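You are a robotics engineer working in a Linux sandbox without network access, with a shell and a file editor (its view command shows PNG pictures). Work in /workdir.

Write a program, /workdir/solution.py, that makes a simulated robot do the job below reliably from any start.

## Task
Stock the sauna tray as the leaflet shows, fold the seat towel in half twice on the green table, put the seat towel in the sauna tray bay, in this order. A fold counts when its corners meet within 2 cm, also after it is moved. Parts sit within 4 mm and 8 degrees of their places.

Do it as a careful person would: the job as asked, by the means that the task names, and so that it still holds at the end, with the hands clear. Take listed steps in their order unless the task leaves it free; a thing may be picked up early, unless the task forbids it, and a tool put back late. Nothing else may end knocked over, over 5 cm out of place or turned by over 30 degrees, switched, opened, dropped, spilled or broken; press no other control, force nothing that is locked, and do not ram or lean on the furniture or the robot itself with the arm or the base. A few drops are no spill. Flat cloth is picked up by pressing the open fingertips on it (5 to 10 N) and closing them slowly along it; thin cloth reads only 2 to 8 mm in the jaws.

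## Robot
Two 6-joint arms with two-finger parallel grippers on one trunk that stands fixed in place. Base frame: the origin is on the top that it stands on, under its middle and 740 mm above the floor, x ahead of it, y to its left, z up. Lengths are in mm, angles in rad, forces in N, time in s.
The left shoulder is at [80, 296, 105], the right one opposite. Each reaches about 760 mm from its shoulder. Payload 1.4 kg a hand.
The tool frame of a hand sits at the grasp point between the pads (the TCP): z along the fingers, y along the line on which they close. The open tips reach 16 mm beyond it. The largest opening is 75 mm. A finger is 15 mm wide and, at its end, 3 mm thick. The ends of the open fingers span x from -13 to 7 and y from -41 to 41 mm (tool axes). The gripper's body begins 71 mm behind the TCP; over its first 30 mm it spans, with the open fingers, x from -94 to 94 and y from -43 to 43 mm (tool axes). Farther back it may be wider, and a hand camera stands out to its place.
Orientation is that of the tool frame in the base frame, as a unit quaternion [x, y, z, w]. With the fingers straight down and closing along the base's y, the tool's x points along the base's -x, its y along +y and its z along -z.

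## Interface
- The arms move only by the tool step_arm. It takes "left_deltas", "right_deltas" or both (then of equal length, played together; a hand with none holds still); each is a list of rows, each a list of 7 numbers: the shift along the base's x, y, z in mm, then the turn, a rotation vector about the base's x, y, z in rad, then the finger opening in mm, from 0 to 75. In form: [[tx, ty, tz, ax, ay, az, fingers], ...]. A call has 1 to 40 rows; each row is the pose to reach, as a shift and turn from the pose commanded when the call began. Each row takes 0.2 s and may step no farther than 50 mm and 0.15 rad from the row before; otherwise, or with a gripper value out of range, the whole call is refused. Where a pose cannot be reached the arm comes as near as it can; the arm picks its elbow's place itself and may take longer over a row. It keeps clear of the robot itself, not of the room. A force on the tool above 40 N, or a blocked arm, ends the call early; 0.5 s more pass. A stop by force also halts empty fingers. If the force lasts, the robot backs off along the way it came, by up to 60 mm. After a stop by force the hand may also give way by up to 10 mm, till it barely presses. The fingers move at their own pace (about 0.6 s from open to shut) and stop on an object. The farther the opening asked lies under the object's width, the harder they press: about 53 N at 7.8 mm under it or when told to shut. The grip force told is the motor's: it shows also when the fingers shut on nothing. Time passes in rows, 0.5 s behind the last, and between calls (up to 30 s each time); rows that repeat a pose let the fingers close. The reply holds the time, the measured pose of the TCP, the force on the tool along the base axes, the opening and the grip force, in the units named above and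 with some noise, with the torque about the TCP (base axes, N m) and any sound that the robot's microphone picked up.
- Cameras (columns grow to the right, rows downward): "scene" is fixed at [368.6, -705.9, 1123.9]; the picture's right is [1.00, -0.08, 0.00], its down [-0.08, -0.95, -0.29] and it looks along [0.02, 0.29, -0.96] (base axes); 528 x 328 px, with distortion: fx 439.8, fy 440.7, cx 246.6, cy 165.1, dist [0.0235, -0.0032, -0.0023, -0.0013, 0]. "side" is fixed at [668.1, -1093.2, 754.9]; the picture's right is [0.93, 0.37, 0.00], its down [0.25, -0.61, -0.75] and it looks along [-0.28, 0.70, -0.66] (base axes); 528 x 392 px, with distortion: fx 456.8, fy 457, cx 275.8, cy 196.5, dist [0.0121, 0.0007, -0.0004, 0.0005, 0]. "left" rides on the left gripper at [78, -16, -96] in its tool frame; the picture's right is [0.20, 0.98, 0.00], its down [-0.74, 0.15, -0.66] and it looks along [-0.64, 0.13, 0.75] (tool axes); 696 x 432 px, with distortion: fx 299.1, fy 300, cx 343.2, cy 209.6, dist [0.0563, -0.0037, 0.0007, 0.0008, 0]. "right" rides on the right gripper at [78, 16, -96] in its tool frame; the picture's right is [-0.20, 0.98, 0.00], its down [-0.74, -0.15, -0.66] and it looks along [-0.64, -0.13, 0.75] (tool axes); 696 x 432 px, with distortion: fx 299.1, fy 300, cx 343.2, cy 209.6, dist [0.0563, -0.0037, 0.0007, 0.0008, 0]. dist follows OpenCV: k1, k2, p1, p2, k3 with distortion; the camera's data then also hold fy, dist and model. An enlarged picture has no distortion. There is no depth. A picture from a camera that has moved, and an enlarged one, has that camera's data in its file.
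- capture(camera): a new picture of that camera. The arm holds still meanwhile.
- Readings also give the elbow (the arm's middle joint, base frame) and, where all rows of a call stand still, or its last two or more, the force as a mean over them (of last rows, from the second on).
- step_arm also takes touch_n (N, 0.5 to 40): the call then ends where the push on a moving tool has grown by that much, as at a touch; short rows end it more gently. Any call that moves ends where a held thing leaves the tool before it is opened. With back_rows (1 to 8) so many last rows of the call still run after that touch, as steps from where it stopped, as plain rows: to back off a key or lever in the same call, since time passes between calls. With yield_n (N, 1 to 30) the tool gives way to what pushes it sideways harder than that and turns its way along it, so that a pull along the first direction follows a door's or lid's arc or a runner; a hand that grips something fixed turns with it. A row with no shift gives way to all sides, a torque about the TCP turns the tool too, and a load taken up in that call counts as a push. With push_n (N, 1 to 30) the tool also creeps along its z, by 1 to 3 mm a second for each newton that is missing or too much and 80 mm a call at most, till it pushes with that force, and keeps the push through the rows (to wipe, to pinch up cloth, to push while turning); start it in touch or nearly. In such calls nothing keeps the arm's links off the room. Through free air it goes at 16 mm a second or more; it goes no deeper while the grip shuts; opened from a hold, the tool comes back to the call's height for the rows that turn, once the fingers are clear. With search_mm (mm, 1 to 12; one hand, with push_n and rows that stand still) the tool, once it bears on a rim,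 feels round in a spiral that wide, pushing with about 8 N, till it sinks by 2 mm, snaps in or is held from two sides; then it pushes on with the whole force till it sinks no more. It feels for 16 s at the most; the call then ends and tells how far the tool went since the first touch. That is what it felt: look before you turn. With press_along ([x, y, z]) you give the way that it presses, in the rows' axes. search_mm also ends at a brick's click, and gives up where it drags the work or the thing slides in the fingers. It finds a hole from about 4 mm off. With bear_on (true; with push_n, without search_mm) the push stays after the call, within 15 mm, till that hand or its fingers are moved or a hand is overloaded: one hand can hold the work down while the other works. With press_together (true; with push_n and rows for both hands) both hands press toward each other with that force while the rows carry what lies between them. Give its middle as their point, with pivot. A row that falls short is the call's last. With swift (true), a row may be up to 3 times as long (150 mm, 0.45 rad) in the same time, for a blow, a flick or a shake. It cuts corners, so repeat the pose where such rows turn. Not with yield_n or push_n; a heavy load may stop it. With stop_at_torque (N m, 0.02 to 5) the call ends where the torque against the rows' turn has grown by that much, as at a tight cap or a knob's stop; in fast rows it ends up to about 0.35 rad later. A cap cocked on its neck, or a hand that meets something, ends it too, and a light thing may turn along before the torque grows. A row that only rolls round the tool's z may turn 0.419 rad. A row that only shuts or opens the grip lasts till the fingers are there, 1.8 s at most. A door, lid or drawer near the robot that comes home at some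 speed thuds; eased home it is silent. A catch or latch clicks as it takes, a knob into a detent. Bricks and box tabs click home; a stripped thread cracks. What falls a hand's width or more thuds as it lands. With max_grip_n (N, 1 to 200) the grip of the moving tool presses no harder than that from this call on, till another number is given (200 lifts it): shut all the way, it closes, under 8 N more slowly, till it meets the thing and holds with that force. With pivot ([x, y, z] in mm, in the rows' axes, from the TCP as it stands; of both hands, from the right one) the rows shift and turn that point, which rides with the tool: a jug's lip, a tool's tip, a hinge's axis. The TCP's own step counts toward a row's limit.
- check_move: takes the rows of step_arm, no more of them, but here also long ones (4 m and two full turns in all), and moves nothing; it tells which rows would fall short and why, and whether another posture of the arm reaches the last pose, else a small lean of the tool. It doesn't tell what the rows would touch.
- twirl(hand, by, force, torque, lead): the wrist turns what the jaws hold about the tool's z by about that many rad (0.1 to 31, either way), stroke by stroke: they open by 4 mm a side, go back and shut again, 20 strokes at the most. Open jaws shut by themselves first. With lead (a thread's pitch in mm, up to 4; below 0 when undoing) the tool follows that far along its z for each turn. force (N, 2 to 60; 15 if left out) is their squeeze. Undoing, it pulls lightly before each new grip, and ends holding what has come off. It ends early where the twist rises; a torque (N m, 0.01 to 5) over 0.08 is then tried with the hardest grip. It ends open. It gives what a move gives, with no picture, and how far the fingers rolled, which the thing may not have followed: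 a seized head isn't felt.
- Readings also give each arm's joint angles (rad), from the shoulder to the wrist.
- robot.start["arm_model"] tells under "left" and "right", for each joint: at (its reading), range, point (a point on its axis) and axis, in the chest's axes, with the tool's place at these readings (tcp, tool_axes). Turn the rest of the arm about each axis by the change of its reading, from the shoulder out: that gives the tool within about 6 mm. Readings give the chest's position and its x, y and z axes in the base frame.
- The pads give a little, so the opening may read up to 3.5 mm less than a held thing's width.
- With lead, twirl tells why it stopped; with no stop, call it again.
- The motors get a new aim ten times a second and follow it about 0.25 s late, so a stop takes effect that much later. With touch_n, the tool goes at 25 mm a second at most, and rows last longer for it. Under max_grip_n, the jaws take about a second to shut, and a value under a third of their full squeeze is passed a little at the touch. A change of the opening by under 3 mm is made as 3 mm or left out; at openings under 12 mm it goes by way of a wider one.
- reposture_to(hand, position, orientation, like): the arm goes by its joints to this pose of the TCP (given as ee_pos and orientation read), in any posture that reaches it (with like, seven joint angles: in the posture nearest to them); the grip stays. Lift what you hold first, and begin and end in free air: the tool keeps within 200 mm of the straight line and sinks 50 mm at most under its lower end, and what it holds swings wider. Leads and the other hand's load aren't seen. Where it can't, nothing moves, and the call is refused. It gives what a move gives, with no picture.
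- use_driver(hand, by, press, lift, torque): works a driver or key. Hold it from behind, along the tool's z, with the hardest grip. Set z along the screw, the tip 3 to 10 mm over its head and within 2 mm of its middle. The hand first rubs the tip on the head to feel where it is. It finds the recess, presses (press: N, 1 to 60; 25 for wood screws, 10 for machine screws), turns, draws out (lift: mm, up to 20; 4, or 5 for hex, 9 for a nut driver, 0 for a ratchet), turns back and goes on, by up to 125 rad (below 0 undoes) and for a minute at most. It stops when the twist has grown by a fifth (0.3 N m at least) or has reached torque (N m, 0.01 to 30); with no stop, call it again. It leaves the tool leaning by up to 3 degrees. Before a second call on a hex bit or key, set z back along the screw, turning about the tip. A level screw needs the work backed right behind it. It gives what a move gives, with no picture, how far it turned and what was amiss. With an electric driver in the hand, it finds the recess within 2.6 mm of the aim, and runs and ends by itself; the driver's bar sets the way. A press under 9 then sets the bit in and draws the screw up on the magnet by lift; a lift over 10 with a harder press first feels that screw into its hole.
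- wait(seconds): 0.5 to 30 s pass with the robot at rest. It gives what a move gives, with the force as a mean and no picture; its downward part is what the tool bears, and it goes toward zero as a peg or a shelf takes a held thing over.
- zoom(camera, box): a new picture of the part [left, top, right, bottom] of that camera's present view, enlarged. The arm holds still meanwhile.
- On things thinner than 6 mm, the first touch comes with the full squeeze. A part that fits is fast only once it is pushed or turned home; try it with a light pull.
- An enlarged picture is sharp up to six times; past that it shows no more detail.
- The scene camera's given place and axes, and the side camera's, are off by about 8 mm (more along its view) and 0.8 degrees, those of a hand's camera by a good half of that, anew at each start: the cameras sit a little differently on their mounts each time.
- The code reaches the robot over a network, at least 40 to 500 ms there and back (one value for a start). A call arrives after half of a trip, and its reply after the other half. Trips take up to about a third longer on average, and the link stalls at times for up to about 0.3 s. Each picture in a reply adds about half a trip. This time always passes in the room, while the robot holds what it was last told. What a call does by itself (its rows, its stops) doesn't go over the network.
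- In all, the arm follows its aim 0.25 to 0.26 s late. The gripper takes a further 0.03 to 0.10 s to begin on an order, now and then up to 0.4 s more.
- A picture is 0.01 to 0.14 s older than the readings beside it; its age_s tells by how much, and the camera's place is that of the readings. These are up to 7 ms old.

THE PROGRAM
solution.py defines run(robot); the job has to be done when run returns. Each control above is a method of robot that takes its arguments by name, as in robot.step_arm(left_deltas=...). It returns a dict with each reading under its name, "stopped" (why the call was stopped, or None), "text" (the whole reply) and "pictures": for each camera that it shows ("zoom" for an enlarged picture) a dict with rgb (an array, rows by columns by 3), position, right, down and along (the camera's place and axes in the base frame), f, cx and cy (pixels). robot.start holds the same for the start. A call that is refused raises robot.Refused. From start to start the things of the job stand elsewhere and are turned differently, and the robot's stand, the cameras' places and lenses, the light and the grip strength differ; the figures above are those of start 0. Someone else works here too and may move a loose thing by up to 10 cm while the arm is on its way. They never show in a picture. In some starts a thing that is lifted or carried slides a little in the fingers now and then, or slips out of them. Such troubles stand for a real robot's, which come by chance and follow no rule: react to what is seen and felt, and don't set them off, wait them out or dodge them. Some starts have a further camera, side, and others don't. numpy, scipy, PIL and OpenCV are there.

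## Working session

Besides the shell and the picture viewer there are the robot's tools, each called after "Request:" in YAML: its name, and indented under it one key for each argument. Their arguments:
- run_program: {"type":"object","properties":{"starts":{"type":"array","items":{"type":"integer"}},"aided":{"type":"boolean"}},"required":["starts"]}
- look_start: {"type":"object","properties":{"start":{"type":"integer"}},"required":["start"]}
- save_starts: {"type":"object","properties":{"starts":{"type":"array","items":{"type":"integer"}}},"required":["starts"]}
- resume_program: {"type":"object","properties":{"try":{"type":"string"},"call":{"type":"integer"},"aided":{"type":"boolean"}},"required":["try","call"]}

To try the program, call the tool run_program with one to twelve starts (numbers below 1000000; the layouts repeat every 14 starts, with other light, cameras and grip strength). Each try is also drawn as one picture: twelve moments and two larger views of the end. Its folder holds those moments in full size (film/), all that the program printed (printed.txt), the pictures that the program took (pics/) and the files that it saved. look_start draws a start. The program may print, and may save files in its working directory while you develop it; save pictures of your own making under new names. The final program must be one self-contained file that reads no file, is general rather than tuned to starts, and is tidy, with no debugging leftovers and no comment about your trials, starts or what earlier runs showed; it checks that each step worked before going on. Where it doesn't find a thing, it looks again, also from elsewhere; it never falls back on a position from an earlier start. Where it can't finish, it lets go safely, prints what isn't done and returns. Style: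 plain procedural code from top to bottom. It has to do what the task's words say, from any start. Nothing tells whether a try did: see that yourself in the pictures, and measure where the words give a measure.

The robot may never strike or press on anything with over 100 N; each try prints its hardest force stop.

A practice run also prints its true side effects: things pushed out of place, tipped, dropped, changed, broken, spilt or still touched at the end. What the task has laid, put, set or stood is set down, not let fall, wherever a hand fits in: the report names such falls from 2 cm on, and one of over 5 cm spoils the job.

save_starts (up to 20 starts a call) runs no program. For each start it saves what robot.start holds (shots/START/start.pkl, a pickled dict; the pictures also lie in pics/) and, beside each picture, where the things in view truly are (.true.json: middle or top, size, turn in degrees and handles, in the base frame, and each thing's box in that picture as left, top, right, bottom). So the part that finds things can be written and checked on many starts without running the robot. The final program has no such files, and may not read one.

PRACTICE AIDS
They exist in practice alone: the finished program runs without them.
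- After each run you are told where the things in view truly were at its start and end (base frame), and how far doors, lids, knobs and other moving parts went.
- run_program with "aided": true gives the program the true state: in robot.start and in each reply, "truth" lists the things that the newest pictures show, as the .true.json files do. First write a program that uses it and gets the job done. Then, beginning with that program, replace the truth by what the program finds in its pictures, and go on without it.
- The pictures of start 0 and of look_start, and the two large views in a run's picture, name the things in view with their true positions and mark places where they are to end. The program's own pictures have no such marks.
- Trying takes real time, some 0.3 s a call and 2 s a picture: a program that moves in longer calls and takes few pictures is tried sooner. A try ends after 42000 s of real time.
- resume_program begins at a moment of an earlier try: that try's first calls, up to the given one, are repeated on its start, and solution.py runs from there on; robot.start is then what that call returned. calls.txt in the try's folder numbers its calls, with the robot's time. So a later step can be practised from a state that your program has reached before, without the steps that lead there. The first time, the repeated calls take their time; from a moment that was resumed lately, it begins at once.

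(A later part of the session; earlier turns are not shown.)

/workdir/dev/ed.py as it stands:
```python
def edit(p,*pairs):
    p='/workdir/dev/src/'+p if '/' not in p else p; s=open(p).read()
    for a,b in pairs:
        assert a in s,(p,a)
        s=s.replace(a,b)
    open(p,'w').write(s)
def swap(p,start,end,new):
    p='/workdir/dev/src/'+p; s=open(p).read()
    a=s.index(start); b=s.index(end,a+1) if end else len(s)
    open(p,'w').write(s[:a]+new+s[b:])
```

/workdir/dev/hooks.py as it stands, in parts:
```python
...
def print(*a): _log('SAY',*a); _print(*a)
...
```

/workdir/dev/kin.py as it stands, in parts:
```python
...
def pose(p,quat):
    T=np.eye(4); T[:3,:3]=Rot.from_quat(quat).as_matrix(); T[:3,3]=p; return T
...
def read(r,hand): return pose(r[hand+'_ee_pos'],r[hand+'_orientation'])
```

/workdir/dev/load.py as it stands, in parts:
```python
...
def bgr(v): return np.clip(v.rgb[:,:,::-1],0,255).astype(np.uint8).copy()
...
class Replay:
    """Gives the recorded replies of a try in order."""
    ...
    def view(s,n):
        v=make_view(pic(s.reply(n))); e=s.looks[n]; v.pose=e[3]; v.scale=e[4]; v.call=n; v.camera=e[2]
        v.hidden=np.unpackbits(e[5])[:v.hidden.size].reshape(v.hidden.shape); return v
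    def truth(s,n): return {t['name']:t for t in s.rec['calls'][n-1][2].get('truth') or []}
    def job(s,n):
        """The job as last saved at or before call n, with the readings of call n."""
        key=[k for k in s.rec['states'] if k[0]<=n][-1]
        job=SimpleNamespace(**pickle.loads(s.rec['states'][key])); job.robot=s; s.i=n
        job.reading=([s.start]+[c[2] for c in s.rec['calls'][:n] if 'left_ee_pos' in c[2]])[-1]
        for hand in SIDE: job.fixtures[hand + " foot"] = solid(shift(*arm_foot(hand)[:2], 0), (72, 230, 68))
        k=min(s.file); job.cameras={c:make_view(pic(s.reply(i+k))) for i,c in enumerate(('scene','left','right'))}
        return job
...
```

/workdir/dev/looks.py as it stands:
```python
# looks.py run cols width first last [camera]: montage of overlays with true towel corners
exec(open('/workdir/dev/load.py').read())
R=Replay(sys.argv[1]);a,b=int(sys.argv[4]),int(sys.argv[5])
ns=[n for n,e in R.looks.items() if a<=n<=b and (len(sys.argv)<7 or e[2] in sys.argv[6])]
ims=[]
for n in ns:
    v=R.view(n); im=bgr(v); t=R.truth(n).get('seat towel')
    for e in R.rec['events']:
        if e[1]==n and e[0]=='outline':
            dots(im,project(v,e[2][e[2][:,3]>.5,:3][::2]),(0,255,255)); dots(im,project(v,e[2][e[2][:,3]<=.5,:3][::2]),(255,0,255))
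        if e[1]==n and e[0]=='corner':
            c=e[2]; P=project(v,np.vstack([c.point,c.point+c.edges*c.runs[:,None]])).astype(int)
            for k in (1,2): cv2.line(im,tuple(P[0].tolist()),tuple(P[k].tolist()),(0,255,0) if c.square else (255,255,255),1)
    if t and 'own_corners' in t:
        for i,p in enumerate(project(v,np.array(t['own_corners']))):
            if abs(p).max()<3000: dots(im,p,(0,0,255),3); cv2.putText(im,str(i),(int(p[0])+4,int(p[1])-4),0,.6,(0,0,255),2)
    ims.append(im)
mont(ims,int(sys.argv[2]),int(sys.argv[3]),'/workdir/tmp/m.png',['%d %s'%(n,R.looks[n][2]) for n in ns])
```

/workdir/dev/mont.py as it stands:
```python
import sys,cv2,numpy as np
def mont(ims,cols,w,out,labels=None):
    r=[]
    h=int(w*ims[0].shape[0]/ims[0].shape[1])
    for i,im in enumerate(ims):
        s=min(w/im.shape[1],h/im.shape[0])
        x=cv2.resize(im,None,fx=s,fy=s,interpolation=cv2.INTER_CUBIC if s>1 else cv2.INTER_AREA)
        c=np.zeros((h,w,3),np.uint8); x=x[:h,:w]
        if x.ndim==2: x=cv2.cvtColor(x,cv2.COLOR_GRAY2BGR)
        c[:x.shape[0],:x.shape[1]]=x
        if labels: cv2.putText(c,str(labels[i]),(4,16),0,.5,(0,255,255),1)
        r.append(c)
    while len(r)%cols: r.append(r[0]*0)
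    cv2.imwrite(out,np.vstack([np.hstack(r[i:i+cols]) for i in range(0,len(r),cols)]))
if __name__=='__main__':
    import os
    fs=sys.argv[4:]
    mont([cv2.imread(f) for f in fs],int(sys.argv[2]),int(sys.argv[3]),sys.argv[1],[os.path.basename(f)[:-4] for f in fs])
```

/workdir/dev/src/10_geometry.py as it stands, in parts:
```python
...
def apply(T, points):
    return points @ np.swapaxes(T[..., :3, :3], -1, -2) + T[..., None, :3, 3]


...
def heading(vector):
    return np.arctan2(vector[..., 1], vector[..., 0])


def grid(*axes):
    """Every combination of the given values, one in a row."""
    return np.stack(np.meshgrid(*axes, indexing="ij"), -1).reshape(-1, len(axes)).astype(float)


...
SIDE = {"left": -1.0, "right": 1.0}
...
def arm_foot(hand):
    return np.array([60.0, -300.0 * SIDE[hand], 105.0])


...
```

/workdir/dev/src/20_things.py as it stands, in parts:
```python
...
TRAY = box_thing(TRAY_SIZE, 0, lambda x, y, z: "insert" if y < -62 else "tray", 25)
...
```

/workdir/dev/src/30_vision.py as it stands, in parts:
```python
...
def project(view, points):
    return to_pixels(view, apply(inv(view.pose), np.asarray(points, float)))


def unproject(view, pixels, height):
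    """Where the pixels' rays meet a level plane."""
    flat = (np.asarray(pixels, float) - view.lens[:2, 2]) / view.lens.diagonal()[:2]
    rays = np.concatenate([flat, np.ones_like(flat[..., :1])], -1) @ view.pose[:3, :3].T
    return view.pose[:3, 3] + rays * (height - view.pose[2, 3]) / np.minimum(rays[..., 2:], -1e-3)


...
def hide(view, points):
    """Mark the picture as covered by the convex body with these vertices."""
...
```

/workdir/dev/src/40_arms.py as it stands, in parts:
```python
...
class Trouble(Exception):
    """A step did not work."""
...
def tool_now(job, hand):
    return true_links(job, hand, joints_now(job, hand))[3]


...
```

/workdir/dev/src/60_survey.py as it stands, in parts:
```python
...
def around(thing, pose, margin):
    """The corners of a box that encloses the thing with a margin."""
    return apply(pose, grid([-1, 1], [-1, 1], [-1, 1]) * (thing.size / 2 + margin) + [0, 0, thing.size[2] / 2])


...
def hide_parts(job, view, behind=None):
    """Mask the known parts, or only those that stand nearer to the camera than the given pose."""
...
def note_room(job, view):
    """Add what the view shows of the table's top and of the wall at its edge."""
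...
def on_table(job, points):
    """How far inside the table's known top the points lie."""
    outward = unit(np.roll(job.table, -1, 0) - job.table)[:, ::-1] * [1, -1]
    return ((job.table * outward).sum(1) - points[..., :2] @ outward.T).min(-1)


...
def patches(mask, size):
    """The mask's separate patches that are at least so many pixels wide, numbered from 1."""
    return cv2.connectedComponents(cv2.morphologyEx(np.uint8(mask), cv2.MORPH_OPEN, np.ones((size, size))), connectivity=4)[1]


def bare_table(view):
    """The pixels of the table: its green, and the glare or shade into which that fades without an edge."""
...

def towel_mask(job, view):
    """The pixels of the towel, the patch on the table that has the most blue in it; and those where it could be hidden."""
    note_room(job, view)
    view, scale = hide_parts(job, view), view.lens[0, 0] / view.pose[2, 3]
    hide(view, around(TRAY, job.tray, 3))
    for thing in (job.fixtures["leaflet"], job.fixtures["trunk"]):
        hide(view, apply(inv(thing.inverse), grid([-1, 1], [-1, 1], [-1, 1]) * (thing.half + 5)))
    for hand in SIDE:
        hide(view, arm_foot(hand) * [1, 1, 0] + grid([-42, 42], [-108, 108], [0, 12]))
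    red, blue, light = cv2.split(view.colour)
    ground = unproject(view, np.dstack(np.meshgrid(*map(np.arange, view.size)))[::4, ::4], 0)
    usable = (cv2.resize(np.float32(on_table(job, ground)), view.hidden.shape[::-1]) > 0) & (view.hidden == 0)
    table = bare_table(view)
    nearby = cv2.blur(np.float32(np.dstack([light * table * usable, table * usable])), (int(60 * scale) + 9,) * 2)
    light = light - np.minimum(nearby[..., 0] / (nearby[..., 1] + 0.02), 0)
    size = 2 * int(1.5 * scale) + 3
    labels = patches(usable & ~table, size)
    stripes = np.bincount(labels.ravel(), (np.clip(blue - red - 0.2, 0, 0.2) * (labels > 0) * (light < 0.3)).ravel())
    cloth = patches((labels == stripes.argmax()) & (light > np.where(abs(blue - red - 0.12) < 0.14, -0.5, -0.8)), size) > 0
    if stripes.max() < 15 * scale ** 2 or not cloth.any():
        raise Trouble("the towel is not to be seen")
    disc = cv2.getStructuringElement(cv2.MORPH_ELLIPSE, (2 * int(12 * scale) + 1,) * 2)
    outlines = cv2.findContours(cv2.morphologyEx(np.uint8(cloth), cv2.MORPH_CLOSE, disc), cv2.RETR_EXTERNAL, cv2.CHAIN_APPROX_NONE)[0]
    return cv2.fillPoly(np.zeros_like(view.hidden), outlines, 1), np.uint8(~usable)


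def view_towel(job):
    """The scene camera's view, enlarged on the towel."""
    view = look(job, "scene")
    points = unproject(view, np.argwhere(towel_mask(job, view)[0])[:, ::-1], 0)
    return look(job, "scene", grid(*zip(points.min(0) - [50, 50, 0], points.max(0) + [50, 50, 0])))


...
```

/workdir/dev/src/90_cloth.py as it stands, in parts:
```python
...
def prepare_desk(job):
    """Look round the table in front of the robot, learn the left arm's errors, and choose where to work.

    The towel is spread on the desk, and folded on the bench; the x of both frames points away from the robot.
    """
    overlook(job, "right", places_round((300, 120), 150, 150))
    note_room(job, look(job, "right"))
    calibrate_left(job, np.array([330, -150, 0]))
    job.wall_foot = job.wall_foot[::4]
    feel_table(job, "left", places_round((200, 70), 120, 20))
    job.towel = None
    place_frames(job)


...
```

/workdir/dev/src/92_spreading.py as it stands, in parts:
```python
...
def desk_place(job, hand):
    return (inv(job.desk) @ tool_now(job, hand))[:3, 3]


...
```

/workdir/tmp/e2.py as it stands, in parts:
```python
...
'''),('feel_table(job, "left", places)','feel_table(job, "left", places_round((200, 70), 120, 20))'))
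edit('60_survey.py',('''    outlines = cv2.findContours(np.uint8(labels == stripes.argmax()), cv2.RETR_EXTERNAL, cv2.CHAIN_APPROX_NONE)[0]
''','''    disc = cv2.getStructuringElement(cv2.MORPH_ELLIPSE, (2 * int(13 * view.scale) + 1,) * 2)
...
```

```bash
cd /workdir && sed -n '/PLACE_FRAMES/,$p' runs/065_start116/log.txt | awk '$1>=478 && $1<=526' | cut -c1-150 | grep -v "push_n"; for s in 112 116 118 121 122 123; do echo $s; grep -A3 "max_grip_n': 200" runs/065_start$s/log.txt | grep "max_grip_n" | awk '{printf "%s:%s/%s/%s ", $1,$4,$19,$20}'; echo; done
```

```text
478 t772   step r 14 d -273.1 30.2 84.3 at -166 -554 334 F -0 1 -2 gap 14.4 0.0  
478 t772  outline s473 r476 545 TRUE 148 -139 17 | 456 -253 9 | 455 -258 3 | 143 -152 10 open 0.52
478 t772  corner 202 31 square 107 runs [ 80 220] true#0 err 53.6 170.1 -7.0
478 t772  corner 140 -154 square 99 runs [ 80 220] true#3 err -3.2 -2.2 0.0
478 t772  corner 528 -77 square 90 runs [164 220] true#1 err 71.9 175.8 1.0
478 t772  corner 457 -261 square 89 runs [220 220] true#1 err 1.3 -7.6 1.0
478 t772 SIDES 344 335 195 196
478 t772 STACK fold1 top-bottom near -1 14 7 far -1 5 6
478 t772 SECOND_FOLD
479 t777   step r 20 d 548.9 53.1 -152.3 at 378 -504 177 F -1 1 -1 gap 74.9 0.0  
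480 t779   step r 8 d 58.5 247.7 -52.1 at 438 -259 130 F -0 0 -0 gap 74.9 0.0  
481 t780   step r 3 d -1.4 2.9 -64.1 at 436 -254 64 F 1 1 -0 gap 74.9 0.0  
482 t780  outline r482 309 TRUE 148 -139 17 | 456 -253 9 | 455 -258 3 | 143 -152 10 open 0.52
482 t780 CLOSER
482 t780  corner 455 -259 square 97 runs [90 44] true#1 err -0.6 -5.9 1.0
482 t780 TAKE_TIP right
483 t785   step r 20 d -194.9 98.7 72.1 at 244 -155 137 F 0 0 0 gap 74.9 0.1  
484 t788   step r 10 d -89.3 3.9 -7.0 at 154 -150 129 F 1 1 0 gap 74.9 0.0  
485 t789   step r 3 d 0.7 -0.9 -58.7 at 155 -152 72 F 0 0 1 gap 74.9 0.0  
486 t789  outline r486 323 TRUE 148 -139 17 | 456 -253 9 | 455 -258 3 | 143 -152 10 open 0.52
486 t789 CLOSER
486 t789  corner 148 -159 BLUNT 92 runs [12 84] true#3 err 4.5 -6.9 0.0
486 t789 PINCH
487 t793   step r 15 d -1.1 17.3 -34.8 at 152 -135 36 F -1 -1 0 gap 74.9 0.0  
488 t794   step r 1 d 2.1 1.1 1.3 at 154 -134 36 F 0 -2 0 gap 74.9 0.0  
492 t802   step r 3 d 3.0 3.8 1.6 at 175 -111 28 F -1 -2 3 gap 8.6 15.0 {'max_grip_n': 200} 
492 t802 PINCHED right 8.6 3.7 -0.5 0.8 yaw -216 lean 18
493 t802 TOOK right [0 3] -25 -1 -17 | -10 1 1 gap 8.6
493 t802 TAKE_TIP left
494 t806   step l 20 d 52.0 -152.9 -163.3 at 217 48 123 F -1 1 -2 gap 74.9 0.0  
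495 t807   step l 1 d -1.5 -5.8 -14.1 at 215 42 110 F -1 -0 0 gap 74.9 0.0  
496 t808   step l 2 d -0.4 0.4 -45.1 at 218 42 65 F -0 0 1 gap 74.9 0.0  
497 t808  outline l497 768 TRUE 165 -116 36 | 456 -253 9 | 455 -258 3 | 179 -121 19 open 0.49
497 t808 CLOSER
497 t808  corner 199 22 BLUNT 86 runs [12 12] true#0 err 34.1 138.1 -26.0
497 t808 PINCH
498 t810   step l 4 d 0.3 -6.9 -31.0 at 216 36 34 F 0 0 2 gap 55.8 0.1  
502 t817   step l 3 d 2.0 -4.3 1.6 at 227 15 18 F -1 2 3 gap 7.4 18.3 {'max_grip_n': 200} 
502 t817 PINCHED left 7.4 0.8 -1.0 -1.3 yaw -155 lean 22
503 t817 TOOK left []  gap 7.4
504 t822   step l 20 d 97.1 -24.7 91.9 at 321 -10 108 F -1 1 -0 gap 7.0 15.0  
504 t822   step r 20 d 103.9 -41.2 92.0 at 275 -150 117 F -1 -0 -1 gap 8.2 12.3  
505 t827   step l 20 d 64.3 -34.1 7.6 at 389 -44 116 F -2 1 -1 gap 4.7 50.1  
505 t827   step r 20 d 64.2 -36.8 3.5 at 342 -187 123 F -1 1 -0 gap 7.8 12.2  
506 t829   step l 6 d 6.7 -8.3 -5.7 at 396 -52 110 F -2 1 -0 gap 4.7 49.9  
506 t829   step r 6 d 6.6 -9.3 -9.9 at 349 -197 113 F 0 0 0 gap 7.8 11.9  
507 t832   step l 13 d 29.0 -12.0 -14.0 at 422 -65 98 F -3 2 -1 gap 4.7 49.8  
507 t832   step r 13 d 28.8 -16.5 -19.2 at 376 -214 92 F 0 0 0 gap 7.8 11.4  
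508 t835   step l 13 d 59.6 -17.3 -41.4 at 480 -82 56 F -3 2 -1 gap 4.7 49.9  
508 t835   step r 13 d 58.6 -18.6 -37.5 at 436 -233 55 F -1 1 -1 gap 7.8 11.0  
509 t839   step l 17 d 2.2 -0.8 -11.3 at 480 -83 43 F 2 -1 1 gap 4.7 49.9  
509 t839   step r 17 d -0.7 0.8 -13.4 at 435 -232 42 F -0 0 1 gap 7.8 11.3  
510 t839 GRIP right [0 1 2 3] -17 5 -17 | -9 -35 9 | -6 -43 7 | -6 5 2 gap 7.8
510 t839 LET_DOWN
511 t841   step l 4 d 17.1 8.8 7.9 at 502 -72 52 F -4 2 0 gap 44.1 0.0  
511 t841   step r 4 d 4.3 -13.4 17.1 at 438 -245 58 F -2 0 -0 gap 44.1 0.1  
512 t843   step l 7 d -10.0 27.9 58.5 at 492 -46 107 F 2 -1 1 gap 44.1 0.0  
512 t843   step r 7 d -12.9 -39.8 48.3 at 426 -285 105 F 0 0 0 gap 44.1 0.1  
512 t843 INSPECT_FOLD
513 t847   step l 16 d -326.1 246.5 178.0 at 165 199 290 F 0 0 0 gap 44.1 0.1  
514 t852   step r 20 d -379.2 -384.9 155.7 at 47 -670 264 F 0 -0 -0 gap 44.1 0.1  
515 t854   step r 9 d -215.0 114.1 68.1 at -168 -557 332 F -0 -1 1 gap 44.1 0.0  
517 t854  outline s517 383 TRUE 466 -262 13 | 458 -251 9 | 456 -256 3 | 457 -257 22 open 0.27
517 t854  corner 418 -5 BLUNT 111 runs [156  88] true#1 err -39.9 245.7 11.0
517 t854  corner 304 -215 square 86 runs [220 184] true#2 err -151.6 41.0 17.0
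517 t854  corner 537 -62 square 103 runs [220 146] true#1 err 78.9 189.4 11.0
517 t854  corner 467 -263 square 94 runs [188 220] true#0 err 1.1 -0.6 7.0
518 t859   step r 20 d 553.4 82.2 44.3 at 386 -472 376 F -1 1 -1 gap 14.0 0.1  
519 t862   step r 11 d 25.3 335.9 32.8 at 410 -138 413 F 1 -0 0 gap 14.0 0.0  
521 t867   step r 20 d -251.2 -502.9 -60.0 at 160 -641 348 F 1 -1 1 gap 14.0 0.1  
522 t869   step r 11 d -327.8 85.7 -16.0 at -168 -552 333 F 0 -0 -2 gap 14.0 0.0  
522 t869  outline s517 r520 375 TRUE 466 -262 13 | 458 -251 9 | 456 -256 3 | 457 -257 22 open 0.27
522 t869  corner 400 -15 BLUNT 124 runs [172  58] true#1 err -57.9 236.0 11.0
522 t869  corner 304 -216 square 83 runs [220 184] true#2 err -152.0 39.9 17.0
522 t869  corner 525 -60 square 99 runs [136 172] true#1 err 67.3 190.9 11.0
522 t869  corner 461 -259 square 96 runs [174 220] true#3 err 4.0 -2.1 -2.0
523 t874   step l 18 d 152.0 -319.0 76.1 at 316 -116 363 F 1 0 0 gap 14.0 0.1  
525 t878   step l 17 d -149.3 317.1 -77.0 at 168 195 289 F 0 0 1 gap 14.0 0.0  
525 t878  outline s517 r520 l524 373 TRUE 466 -262 13 | 458 -251 9 | 456 -256 3 | 457 -257 22 open 0.27
525 t878  corner 400 -15 BLUNT 125 runs [164  56] true#1 err -58.4 235.9 11.0
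525 t878  corner 305 -216 square 84 runs [220 184] true#2 err -151.4 39.7 17.0
525 t878  corner 520 -56 BLUNT 115 runs [ 12 172] true#1 err 62.0 195.1 11.0
525 t878  corner 461 -259 square 95 runs [174 220] true#3 err 3.7 -2.1 -2.0
525 t878  outline r520 l524 380 TRUE 466 -262 13 | 458 -251 9 | 456 -256 3 | 457 -257 22 open 0.27
525 t878  corner 387 -13 square 109 runs [174  70] true#1 err -70.7 238.4 11.0
525 t878  corner 304 -216 square 82 runs [220 182] true#2 err -152.0 39.6 17.0
525 t878  corner 520 -56 BLUNT 115 runs [ 12 186] true#1 err 62.0 195.1 11.0
525 t878  corner 461 -259 square 95 runs [176 220] true#3 err 3.7 -2.1 -2.0
525 t878 SAY Trying again: the fold is not even.
525 t878 FREE_HANDS
525 t878 RELEASE left
526 t879   step l 3 d 0.0 0.0 0.0 at 168 196 288 F 1 1 1 gap 39.8 0.0  
526 t879 RELEASE right
112
365:l/0.0/41.0 376:l/6.4/22.6 387:r/4.0/53.3 416:l/5.0/9.1 427:r/4.1/52.9 455:l/4.8/8.6 465:r/4.2/20.0 494:l/4.3/11.8 507:r/10.7/53.2 537:l/6.0/18.5 548:r/0.0/40.8 559:r/7.2/29.8 587:l/7.3/26.4 598:r/2.5/52.8 626:l/2.6/53.3 637:r/2.6/53.4 665:l/4.4/52.9 677:r/0.0/41.2 689:r/2.5/52.5 
116
401:l/2.7/49.8 412:r/4.3/4.7 440:l/3.5/10.1 451:r/2.7/50.6 492:r/8.6/15.0 502:l/7.4/18.3 544:l/0.0/38.6 555:l/0.0/35.9 567:l/4.3/14.8 579:r/2.3/50.2 618:l/0.0/38.6 644:l/7.0/15.4 669:l/4.3/10.0 679:r/8.2/18.5 706:l/3.1/13.9 738:l/3.5/10.7 749:r/2.7/50.0 783:l/3.1/49.8 794:r/3.9/6.2 826:l/2.7/49.8 837:r/3.1/49.6 871:l/3.1/8.9 882:r/4.3/50.2 923:l/4.3/50.0 935:r/4.7/31.0 960:r/6.6/12.3 987:l/3.1/48.3 999:r/0.0/38.3 1032:l/0.0/39.3 1071:l/0.0/38.2 1084:l/5.5/13.1 1096:r/5.5/7.8 1124:l/6.2/16.8 1136:r/3.5/8.4 1165:l/5.9/12.3 1175:r/4.7/50.0 1208:l/3.1/50.4 1218:r/7.4/12.9 1255:l/3.5/10.6 1267:r/5.9/8.1 1298:l/2.7/49.8 1309:r/2.7/49.6 1342:l/3.5/49.7 1353:r/2.7/49.7 
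118
387:l/3.4/57.8 398:r/3.2/16.8 
121
332:l/4.1/7.8 342:r/3.6/7.4 372:l/4.6/6.0 382:r/1.4/1.6 
122
306:l/4.2/11.8 316:r/2.5/50.9 343:l/3.0/13.5 353:r/4.2/7.3 389:r/6.5/40.8 398:l/4.5/51.7 422:r/7.8/20.2 431:l/4.5/50.4 458:r/10.8/46.4 
123
295:l/4.6/12.1 305:r/3.9/8.1 333:l/2.5/51.9 343:r/4.4/9.5 378:r/6.7/41.1 388:l/4.6/51.7 416:r/12.9/48.9 
```

```bash
cd /workdir && python dev/looks.py 065_start116 4 400 478 526
```

```text
(no output)
```

View /workdir/tmp/m.png

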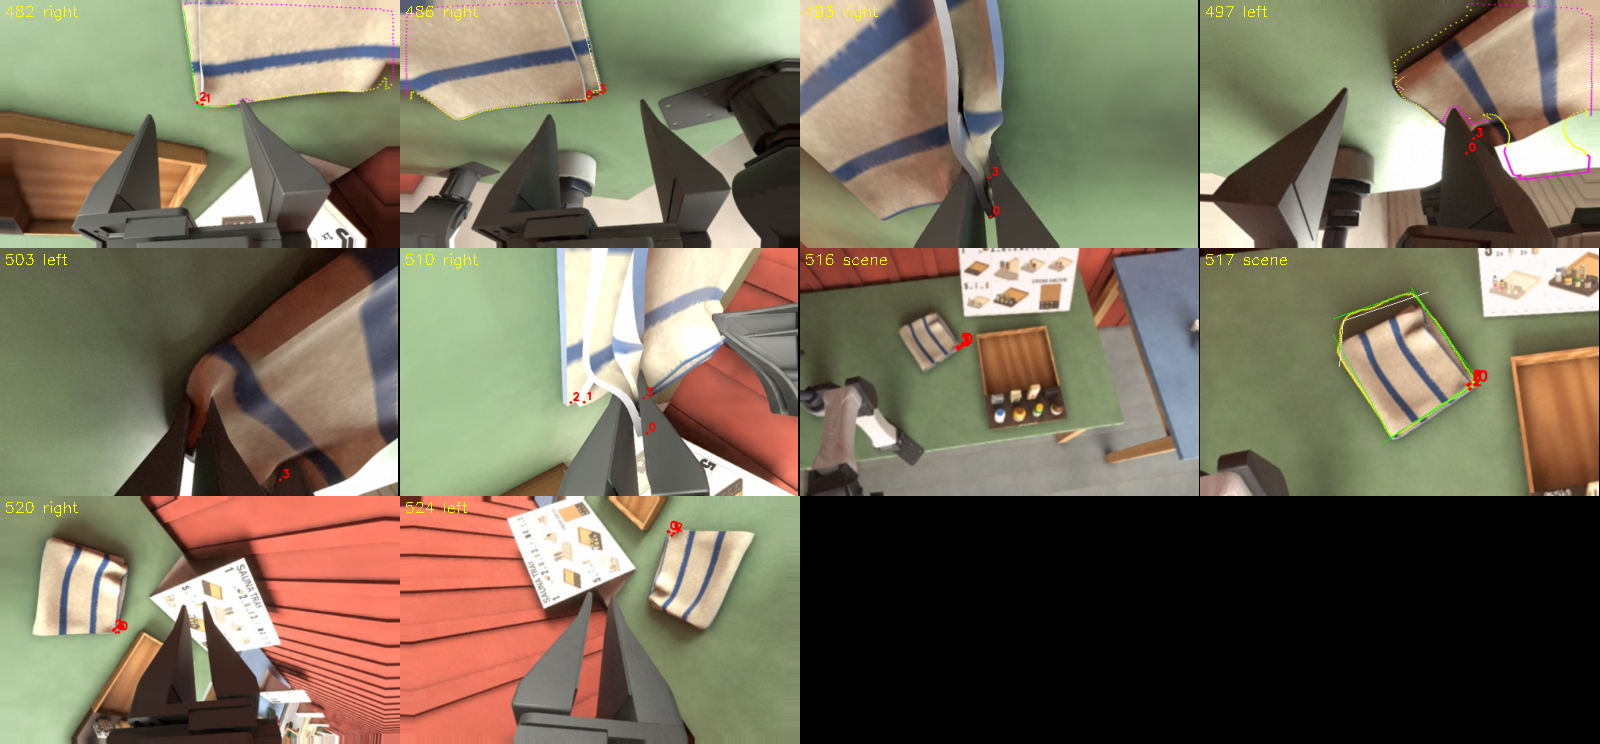

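```bash
cd /workdir && cat dev/t71.py; sed -n '/PLACE_FRAMES/,$p' runs/065_start118/log.txt | tail -22 | cut -c1-150; python dev/looks.py 065_start118 3 528 370 419
```

```text
from load import *
label=sys.argv[1]; ims=[]
for f in sys.argv[4:]:
    R=Replay(f); keys=[k for k in R.rec['states'] if k[1]==label]
    for n,_ in keys[:int(sys.argv[2])]:
        job=R.job(n); v=R.view(n+1); v.scale=v.lens[0,0]/v.pose[2,3]; note_room(job,v); im=bgr(v)
        try:
            m,b=towel_mask(job,v)
            cv2.drawContours(im,cv2.findContours(b,cv2.RETR_LIST,cv2.CHAIN_APPROX_NONE)[0],-1,(255,0,255),1)
            cv2.drawContours(im,cv2.findContours(m,cv2.RETR_LIST,cv2.CHAIN_APPROX_NONE)[0],-1,(0,0,255),2)
        except Trouble as e: print(f,n,e)
        cv2.putText(im,'%s %d %s'%(f[-3:],n+1,v.camera),(5,25),0,0.9,(0,255,255),2); ims.append(im)
mont(ims,int(sys.argv[3]),400,'/workdir/tmp/m.png')
417 t702 RELEASE right
417 t702 FOLD_TOWEL
417 t702 SPREAD
418 t702 SAY Trying again: the towel is not to be seen.
418 t702 FREE_HANDS
418 t702 RELEASE left
418 t702 RELEASE right
418 t702 RELEASE left
418 t702 RELEASE right
418 t702 RELEASE left
418 t702 RELEASE right
418 t702 FOLD_TOWEL
418 t702 SPREAD
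419 t702 FREE_HANDS
419 t702 RELEASE left
419 t702 RELEASE right
419 t702 RELEASE left
419 t702 RELEASE right
419 t702 RELEASE left
419 t702 RELEASE right
419 t702 SAY Stopped because the towel is not to be seen. Not done: the towel is not folded twice; the towel is not laid in the bay.
419 t702 END cpu 83 rss 392 8
```

View /workdir/tmp/m.png

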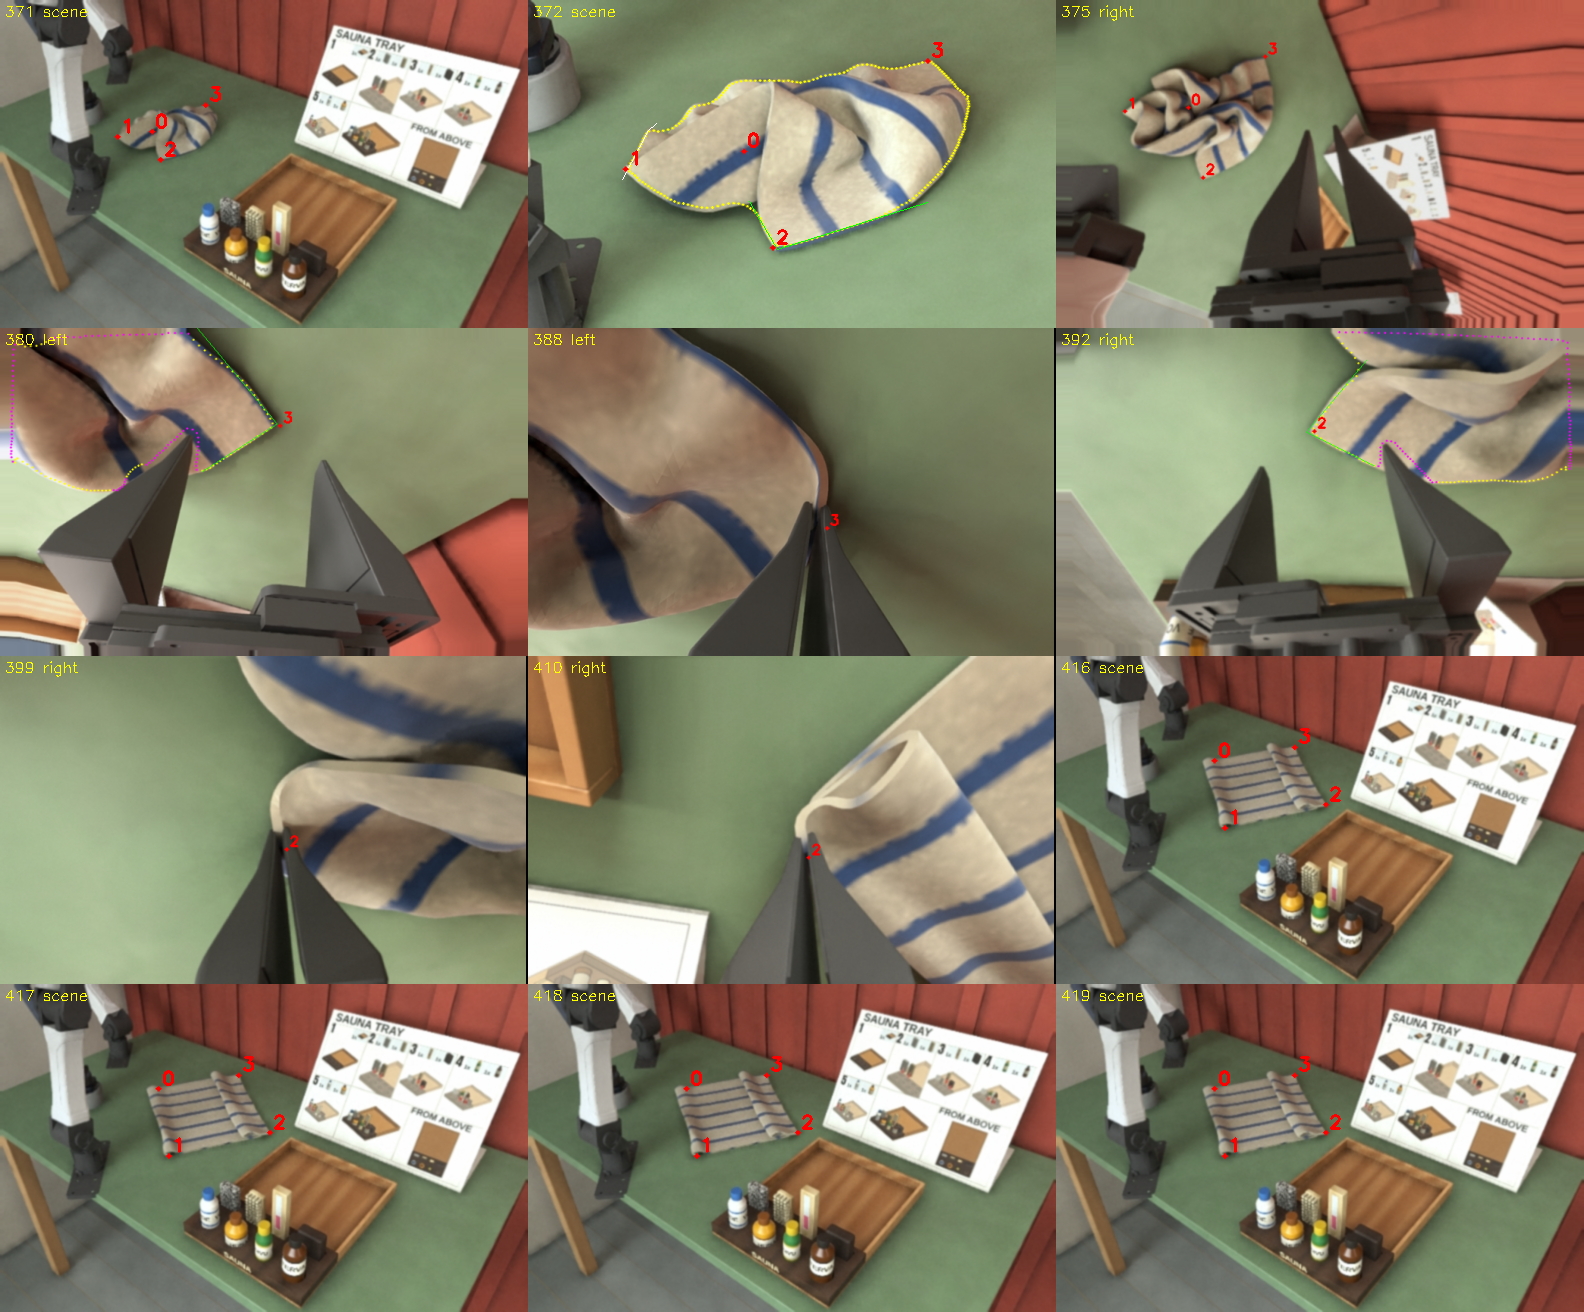

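```bash
cd /workdir && cat > dev/t81.py <<'E'
from load import *
for f in ('065_start116','065_start118','065_start122','065_start123'):
    R=Replay(f); keys=[k for k in R.rec['states'] if k[1]=='let_down']
    n=keys[0][0]; job=R.job(n); print(f,job.desk[:2,3],heading(job.desk[:3,0]))
    for i in range(n-6,n):
        name,kw,r=R.rec['calls'][i]
        if name=='step_arm':
            j=R.job(i+1); print(' ',i+1,[ (desk_place(j,h).round(), np.degrees(np.arccos(-tool_now(j,h)[2,2])).round()) for h in SIDE])
    m=[k for k in R.looks if k>n][0]
    print(apply(inv(job.desk),np.array(R.truth(m)['seat towel']['own_corners'])).round())
    v=R.view(m); red,blue,light=cv2.split(v.colour)
    P=np.int32(project(v,np.array(R.truth(m)['seat towel']['own_corners']))); M=cv2.fillPoly(np.zeros_like(v.hidden),[P],1)>0
    print(np.percentile((blue-red)[M],[5,25,50,75,90,95,99]), v.lens[0,0]/v.pose[2,3], M.sum())
E
cd dev && python t81.py
```

```text
065_start116 [ 160. -120.] 0.2
  418 [(array([ 60., 158., 413.]), np.float64(56.0)), (array([  60., -159.,  410.]), np.float64(62.0))]
  419 [(array([ 62., 167., 415.]), np.float64(57.0)), (array([  64., -162.,  409.]), np.float64(61.0))]
  420 [(array([ 58., 155., 406.]), np.float64(54.0)), (array([  57., -159.,  412.]), np.float64(61.0))]
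  421 [(array([265., 152., 197.]), np.float64(17.0)), (array([ 267., -157.,  197.]), np.float64(13.0))]
  422 [(array([292., 154.,  33.]), np.float64(1.0)), (array([ 286., -156.,   35.]), np.float64(1.0))]
[[  56.  135.    5.]
 [ 109. -199.    3.]
 [ 303. -162.   24.]
 [ 304.  168.    3.]]
[-0.2  -0.12 -0.09  0.03  0.31  0.43  0.52] 0.3797163613809503 8357
065_start118 [ 160. -120.] 0.2
  405 [(array([ 61., 167., 412.]), np.float64(55.0)), (array([  62., -164.,  410.]), np.float64(59.0))]
  406 [(array([ 59., 170., 417.]), np.float64(56.0)), (array([  64., -170.,  408.]), np.float64(59.0))]
  407 [(array([ 60., 162., 402.]), np.float64(50.0)), (array([  54., -165.,  411.]), np.float64(58.0))]
  408 [(array([262., 158., 185.]), np.float64(13.0)), (array([ 260., -162.,  189.]), np.float64(12.0))]
  409 [(array([292., 159.,  33.]), np.float64(1.0)), (array([ 290., -161.,   34.]), np.float64(1.0))]
[[  73.  155.    3.]
 [  48. -179.    3.]
 [ 305. -170.   10.]
 [ 319.  156.    6.]]
[-0.18 -0.11 -0.08 -0.    0.09  0.14  0.22] 0.6925672109555655 6188
065_start122 [ 160. -120.] 0.2
  323 [(array([ 60., 157., 411.]), np.float64(54.0)), (array([  61., -156.,  410.]), np.float64(58.0))]
  324 [(array([ 61., 162., 416.]), np.float64(56.0)), (array([  62., -162.,  409.]), np.float64(59.0))]
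  325 [(array([ 61., 154., 406.]), np.float64(53.0)), (array([  58., -157.,  411.]), np.float64(58.0))]
  326 [(array([256., 153., 178.]), np.float64(12.0)), (array([ 256., -156.,  182.]), np.float64(13.0))]
  327 [(array([290., 154.,  34.]), np.float64(0.0)), (array([ 289., -154.,   34.]), np.float64(0.0))]
[[  41.  138.    3.]
 [  69. -197.    3.]
 [ 310. -165.   20.]
 [ 302.  158.    3.]]
[-0.15 -0.12 -0.08  0.06  0.31  0.42  0.51] 0.32022713190890245 6406
065_start123 [ 160. -120.] 0.2
  313 [(array([ 60., 164., 414.]), np.float64(56.0)), (array([  63., -161.,  409.]), np.float64(59.0))]
  314 [(array([ 62., 167., 417.]), np.float64(58.0)), (array([  63., -168.,  408.]), np.float64(60.0))]
  315 [(array([ 58., 158., 404.]), np.float64(53.0)), (array([  55., -162.,  412.]), np.float64(59.0))]
  316 [(array([261., 158., 186.]), np.float64(16.0)), (array([ 260., -160.,  190.]), np.float64(11.0))]
  317 [(array([287., 157.,  31.]), np.float64(0.0)), (array([ 285., -159.,   33.]), np.float64(1.0))]
[[  53.  134.    5.]
 [ 102. -199.    3.]
 [ 304. -170.   27.]
 [ 304.  161.    3.]]
[-0.14 -0.12 -0.1   0.04  0.33  0.45  0.53] 0.35007873841059045 8554
```

```bash
cd /workdir
cat > dev/t82.py <<'E'
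from load import *
ims=[]
for f,n,box in (('065_start116',517,(130,20,420,280)),('065_start116',520,(30,50,260,260)),('065_start116',524,(430,30,660,250)),('065_start116',497,(280,0,696,330)),('065_start118',380,(0,0,420,300))):
    R=Replay(f); v=R.view(n); x0,y0,x1,y1=box; c=v.colour[y0:y1,x0:x1]
    ims.append(bgr(v)[y0:y1,x0:x1])
    for ch,lo,hi in ((0,-0.1,0.6),(1,-0.2,0.3),(2,-1.2,0.8)):
        ims.append(cv2.applyColorMap(np.uint8(np.clip((c[...,ch]-lo)/(hi-lo),0,1)*255),cv2.COLORMAP_JET))
    g=norm(np.dstack(np.gradient(cv2.GaussianBlur(c*np.float32([3,3,1]),(0,0),1.0),axis=(0,1))),axis=2)
    ims.append(cv2.applyColorMap(np.uint8(np.clip(g/0.2,0,1)*255),cv2.COLORMAP_JET))
ims=[cv2.resize(i,(300,250)) for i in ims]
mont(ims,5,300,'/workdir/tmp/m.png')
E
cd dev && python t82.py
```

```text
(no output)
```

View /workdir/tmp/m.png

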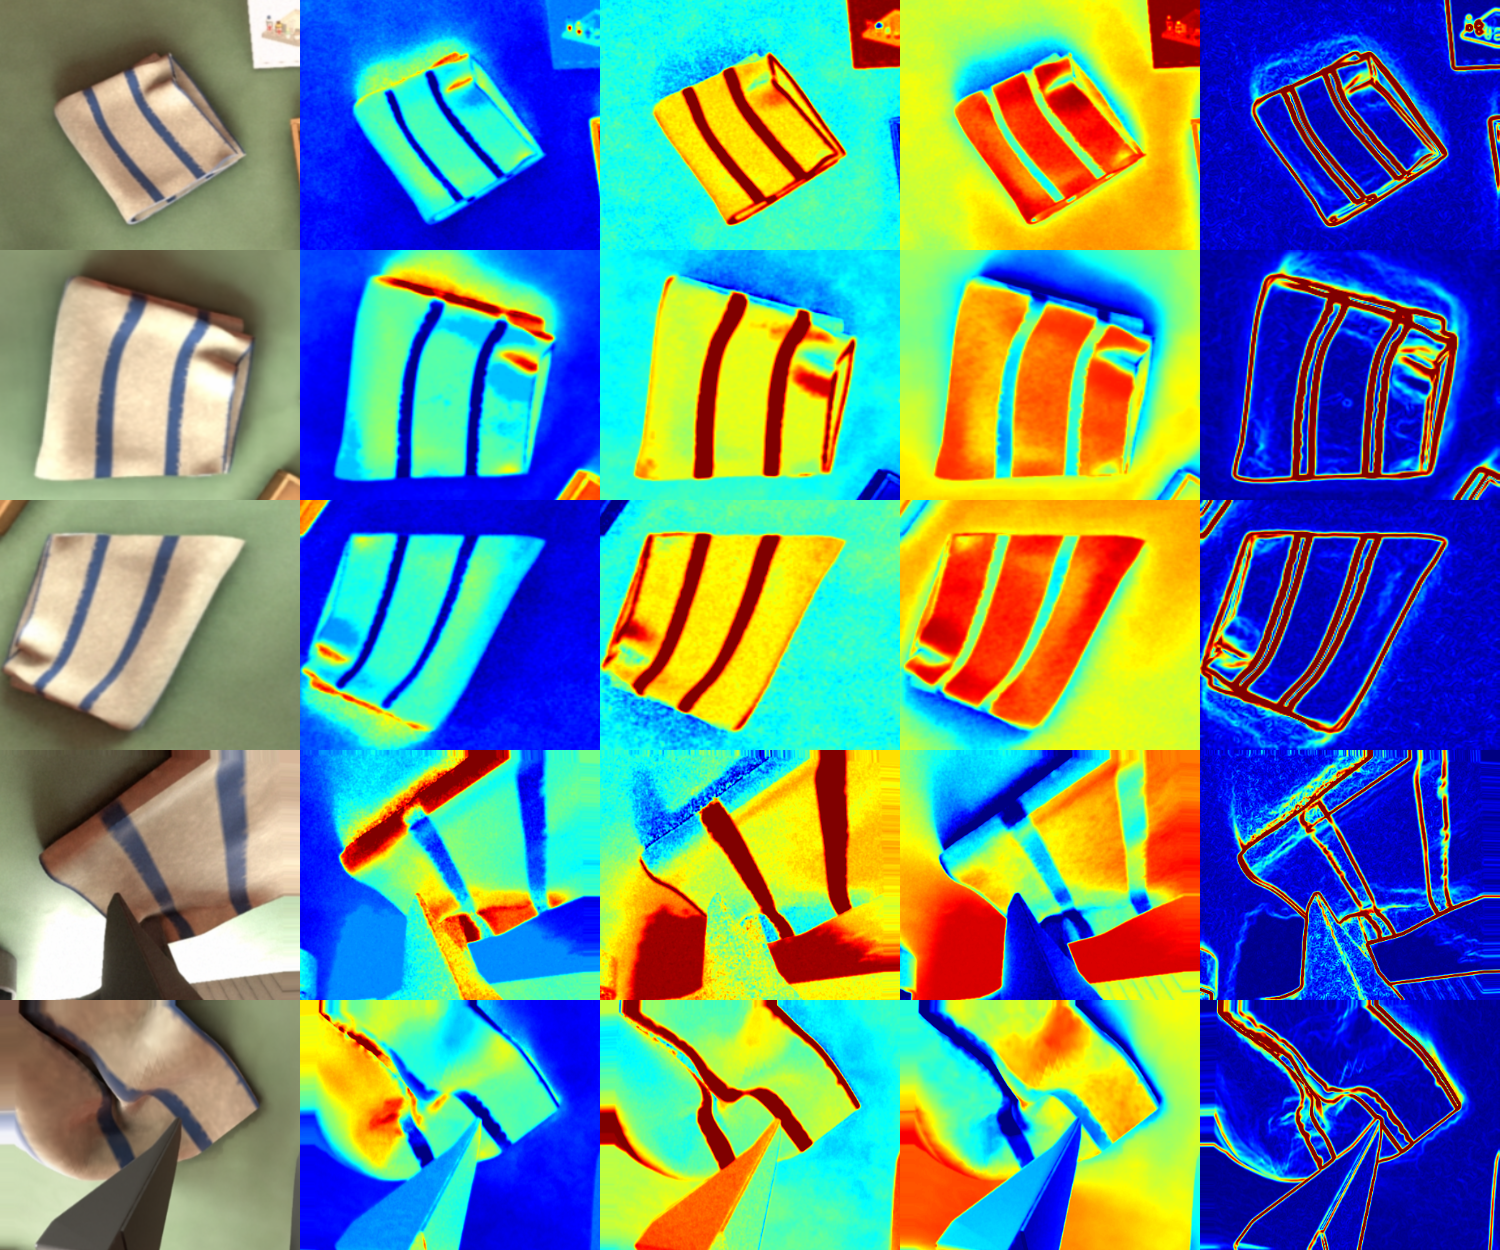

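```bash
cd /workdir && cp dev/src/60_survey.py tmp/old_survey.py && cat > dev/e1.py <<'E'
from ed import *
swap('60_survey.py','def towel_mask(','def view_towel(','''def cloth_pixels(view, usable, scale):
    """The pixels that are clearly neither table nor shadow, grown to the sharpest edge round them."""
    red, blue, light = cv2.split(view.colour)
    table = bare_table(view)
    nearby = cv2.blur(np.float32(np.dstack([light * table * usable, table * usable])), (int(60 * scale) + 9,) * 2)
    light = light - np.minimum(nearby[..., 0] / (nearby[..., 1] + 0.02), 0)
    warmth = red + blue + 0.3 * np.minimum(light, 0)
    shadow = (warmth < 0.1) & (blue - red < 0.2) & (light < -0.3)
    cloth = ~table & (view.rgb.min(2) < 235) & ((warmth > 0.2) & (light > -0.4) | (blue - red > 0.28))
    seeds = np.int32(cv2.erode(np.uint8(table | shadow | ~usable), None) + 2 * cv2.erode(np.uint8(cloth & usable), None))
    labels = cv2.watershed(np.uint8(np.clip(view.colour * [200, 200, 90] + [90, 90, 160], 0, 255)), seeds)
    return (labels != 1) & usable


def towel_mask(job, view):
    """The pixels of the towel, the patch on the table that has the most beige and blue in it; and those where it could be hidden."""
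    note_room(job, view)
    view, scale = hide_parts(job, view), view.lens[0, 0] / view.pose[2, 3]
    hide(view, around(TRAY, job.tray, 3))
    for thing in (job.fixtures["leaflet"], job.fixtures["trunk"]):
        hide(view, apply(inv(thing.inverse), grid([-1, 1], [-1, 1], [-1, 1]) * (thing.half + 5)))
    for hand in SIDE:
        hide(view, arm_foot(hand) * [1, 1, 0] + grid([-42, 42], [-108, 108], [0, 12]))
    ground = unproject(view, np.dstack(np.meshgrid(*map(np.arange, view.size)))[::4, ::4], 0)
    usable = (cv2.resize(np.float32(on_table(job, ground)), view.hidden.shape[::-1]) > 0) & (view.hidden == 0)
    labels = patches(cloth_pixels(view, usable, scale), 2 * int(1.5 * scale) + 3)
    tint = (view.colour[..., 1] - view.colour[..., 0]) * (labels > 0)
    beige = np.bincount(labels.ravel(), (abs(tint + 0.22) < 0.2).ravel())
    stripes = np.bincount(labels.ravel(), (np.clip(tint / 0.3, 0, 1) * (view.colour[..., 2] < 0.3)).ravel())
    if (beige * stripes).max() < (20 * scale) ** 4:
        raise Trouble("the towel is not to be seen")
    disc = cv2.getStructuringElement(cv2.MORPH_ELLIPSE, (2 * int(12 * scale) + 1,) * 2)
    cloth = cv2.morphologyEx(np.uint8(labels == (beige * stripes).argmax()), cv2.MORPH_CLOSE, disc)
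    return cv2.fillPoly(cloth, cv2.findContours(cloth, cv2.RETR_EXTERNAL, cv2.CHAIN_APPROX_NONE)[0], 1), np.uint8(~usable)


''')
E
cat > dev/t83.py <<'E'
# compare the old and new towel masks over all recorded towel views
from load import *
new=towel_mask
s=open('/workdir/tmp/old_survey.py').read(); exec(s[s.index('def towel_mask('):s.index('def view_towel(')]); old=towel_mask
rows=[]
for f in sorted(glob.glob('/workdir/runs/06[35]_*/rec.pkl')):
    R=Replay(f.split('/')[-2]); keys=[k[0] for k in R.rec['states'] if k[1]=='place_frames']
    if not keys: continue
    for n in R.looks:
        if n<=keys[0] or (R.looks[n][2]!='scene' and R.rec['calls'][n-1][0]=='zoom'): continue
        job=R.job(n); v=R.view(n); ms=[]
        for g in (old,new):
            try: ms.append(g(job,v)[0])
            except Trouble: ms.append(np.zeros_like(v.hidden))
        d=cv2.distanceTransform(np.uint8(ms[0]!=ms[1]),cv2.DIST_L2,3).max()*2/(v.lens[0,0]/v.pose[2,3])
        im=bgr(v)
        for m,c in zip(ms,((255,255,0),(0,0,255))): cv2.drawContours(im,cv2.findContours(m,cv2.RETR_LIST,cv2.CHAIN_APPROX_NONE)[0],-1,c,1+(c[0]==0))
        rows.append((d,f[-11:-8]+f[14:17]+' %d'%n,cv2.imencode('.jpg',im)[1]))
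rows.sort(key=lambda r:-r[0]); pickle.dump(rows,open('/workdir/tmp/rows.pkl','wb')); print(len(rows),np.round([r[0] for r in rows][::8]))
mont([cv2.imdecode(r[2],1) for r in rows[:30]],5,340,'/workdir/tmp/m.png',[r[1] for r in rows[:30]])
E
cd dev && python e1.py && time python t83.py
```

```text
248 [156.  70.  48.  43.  37.  34.  32.  30.  28.  27.  26.  23.  21.  19.  18.  17.  15.  13.  12.  10.   9.   8.   6.   5.   5.   3.   3.   2.   2.   1.   1.]
real	0m48.362s
user	0m48.796s
sys	0m1.745s
```

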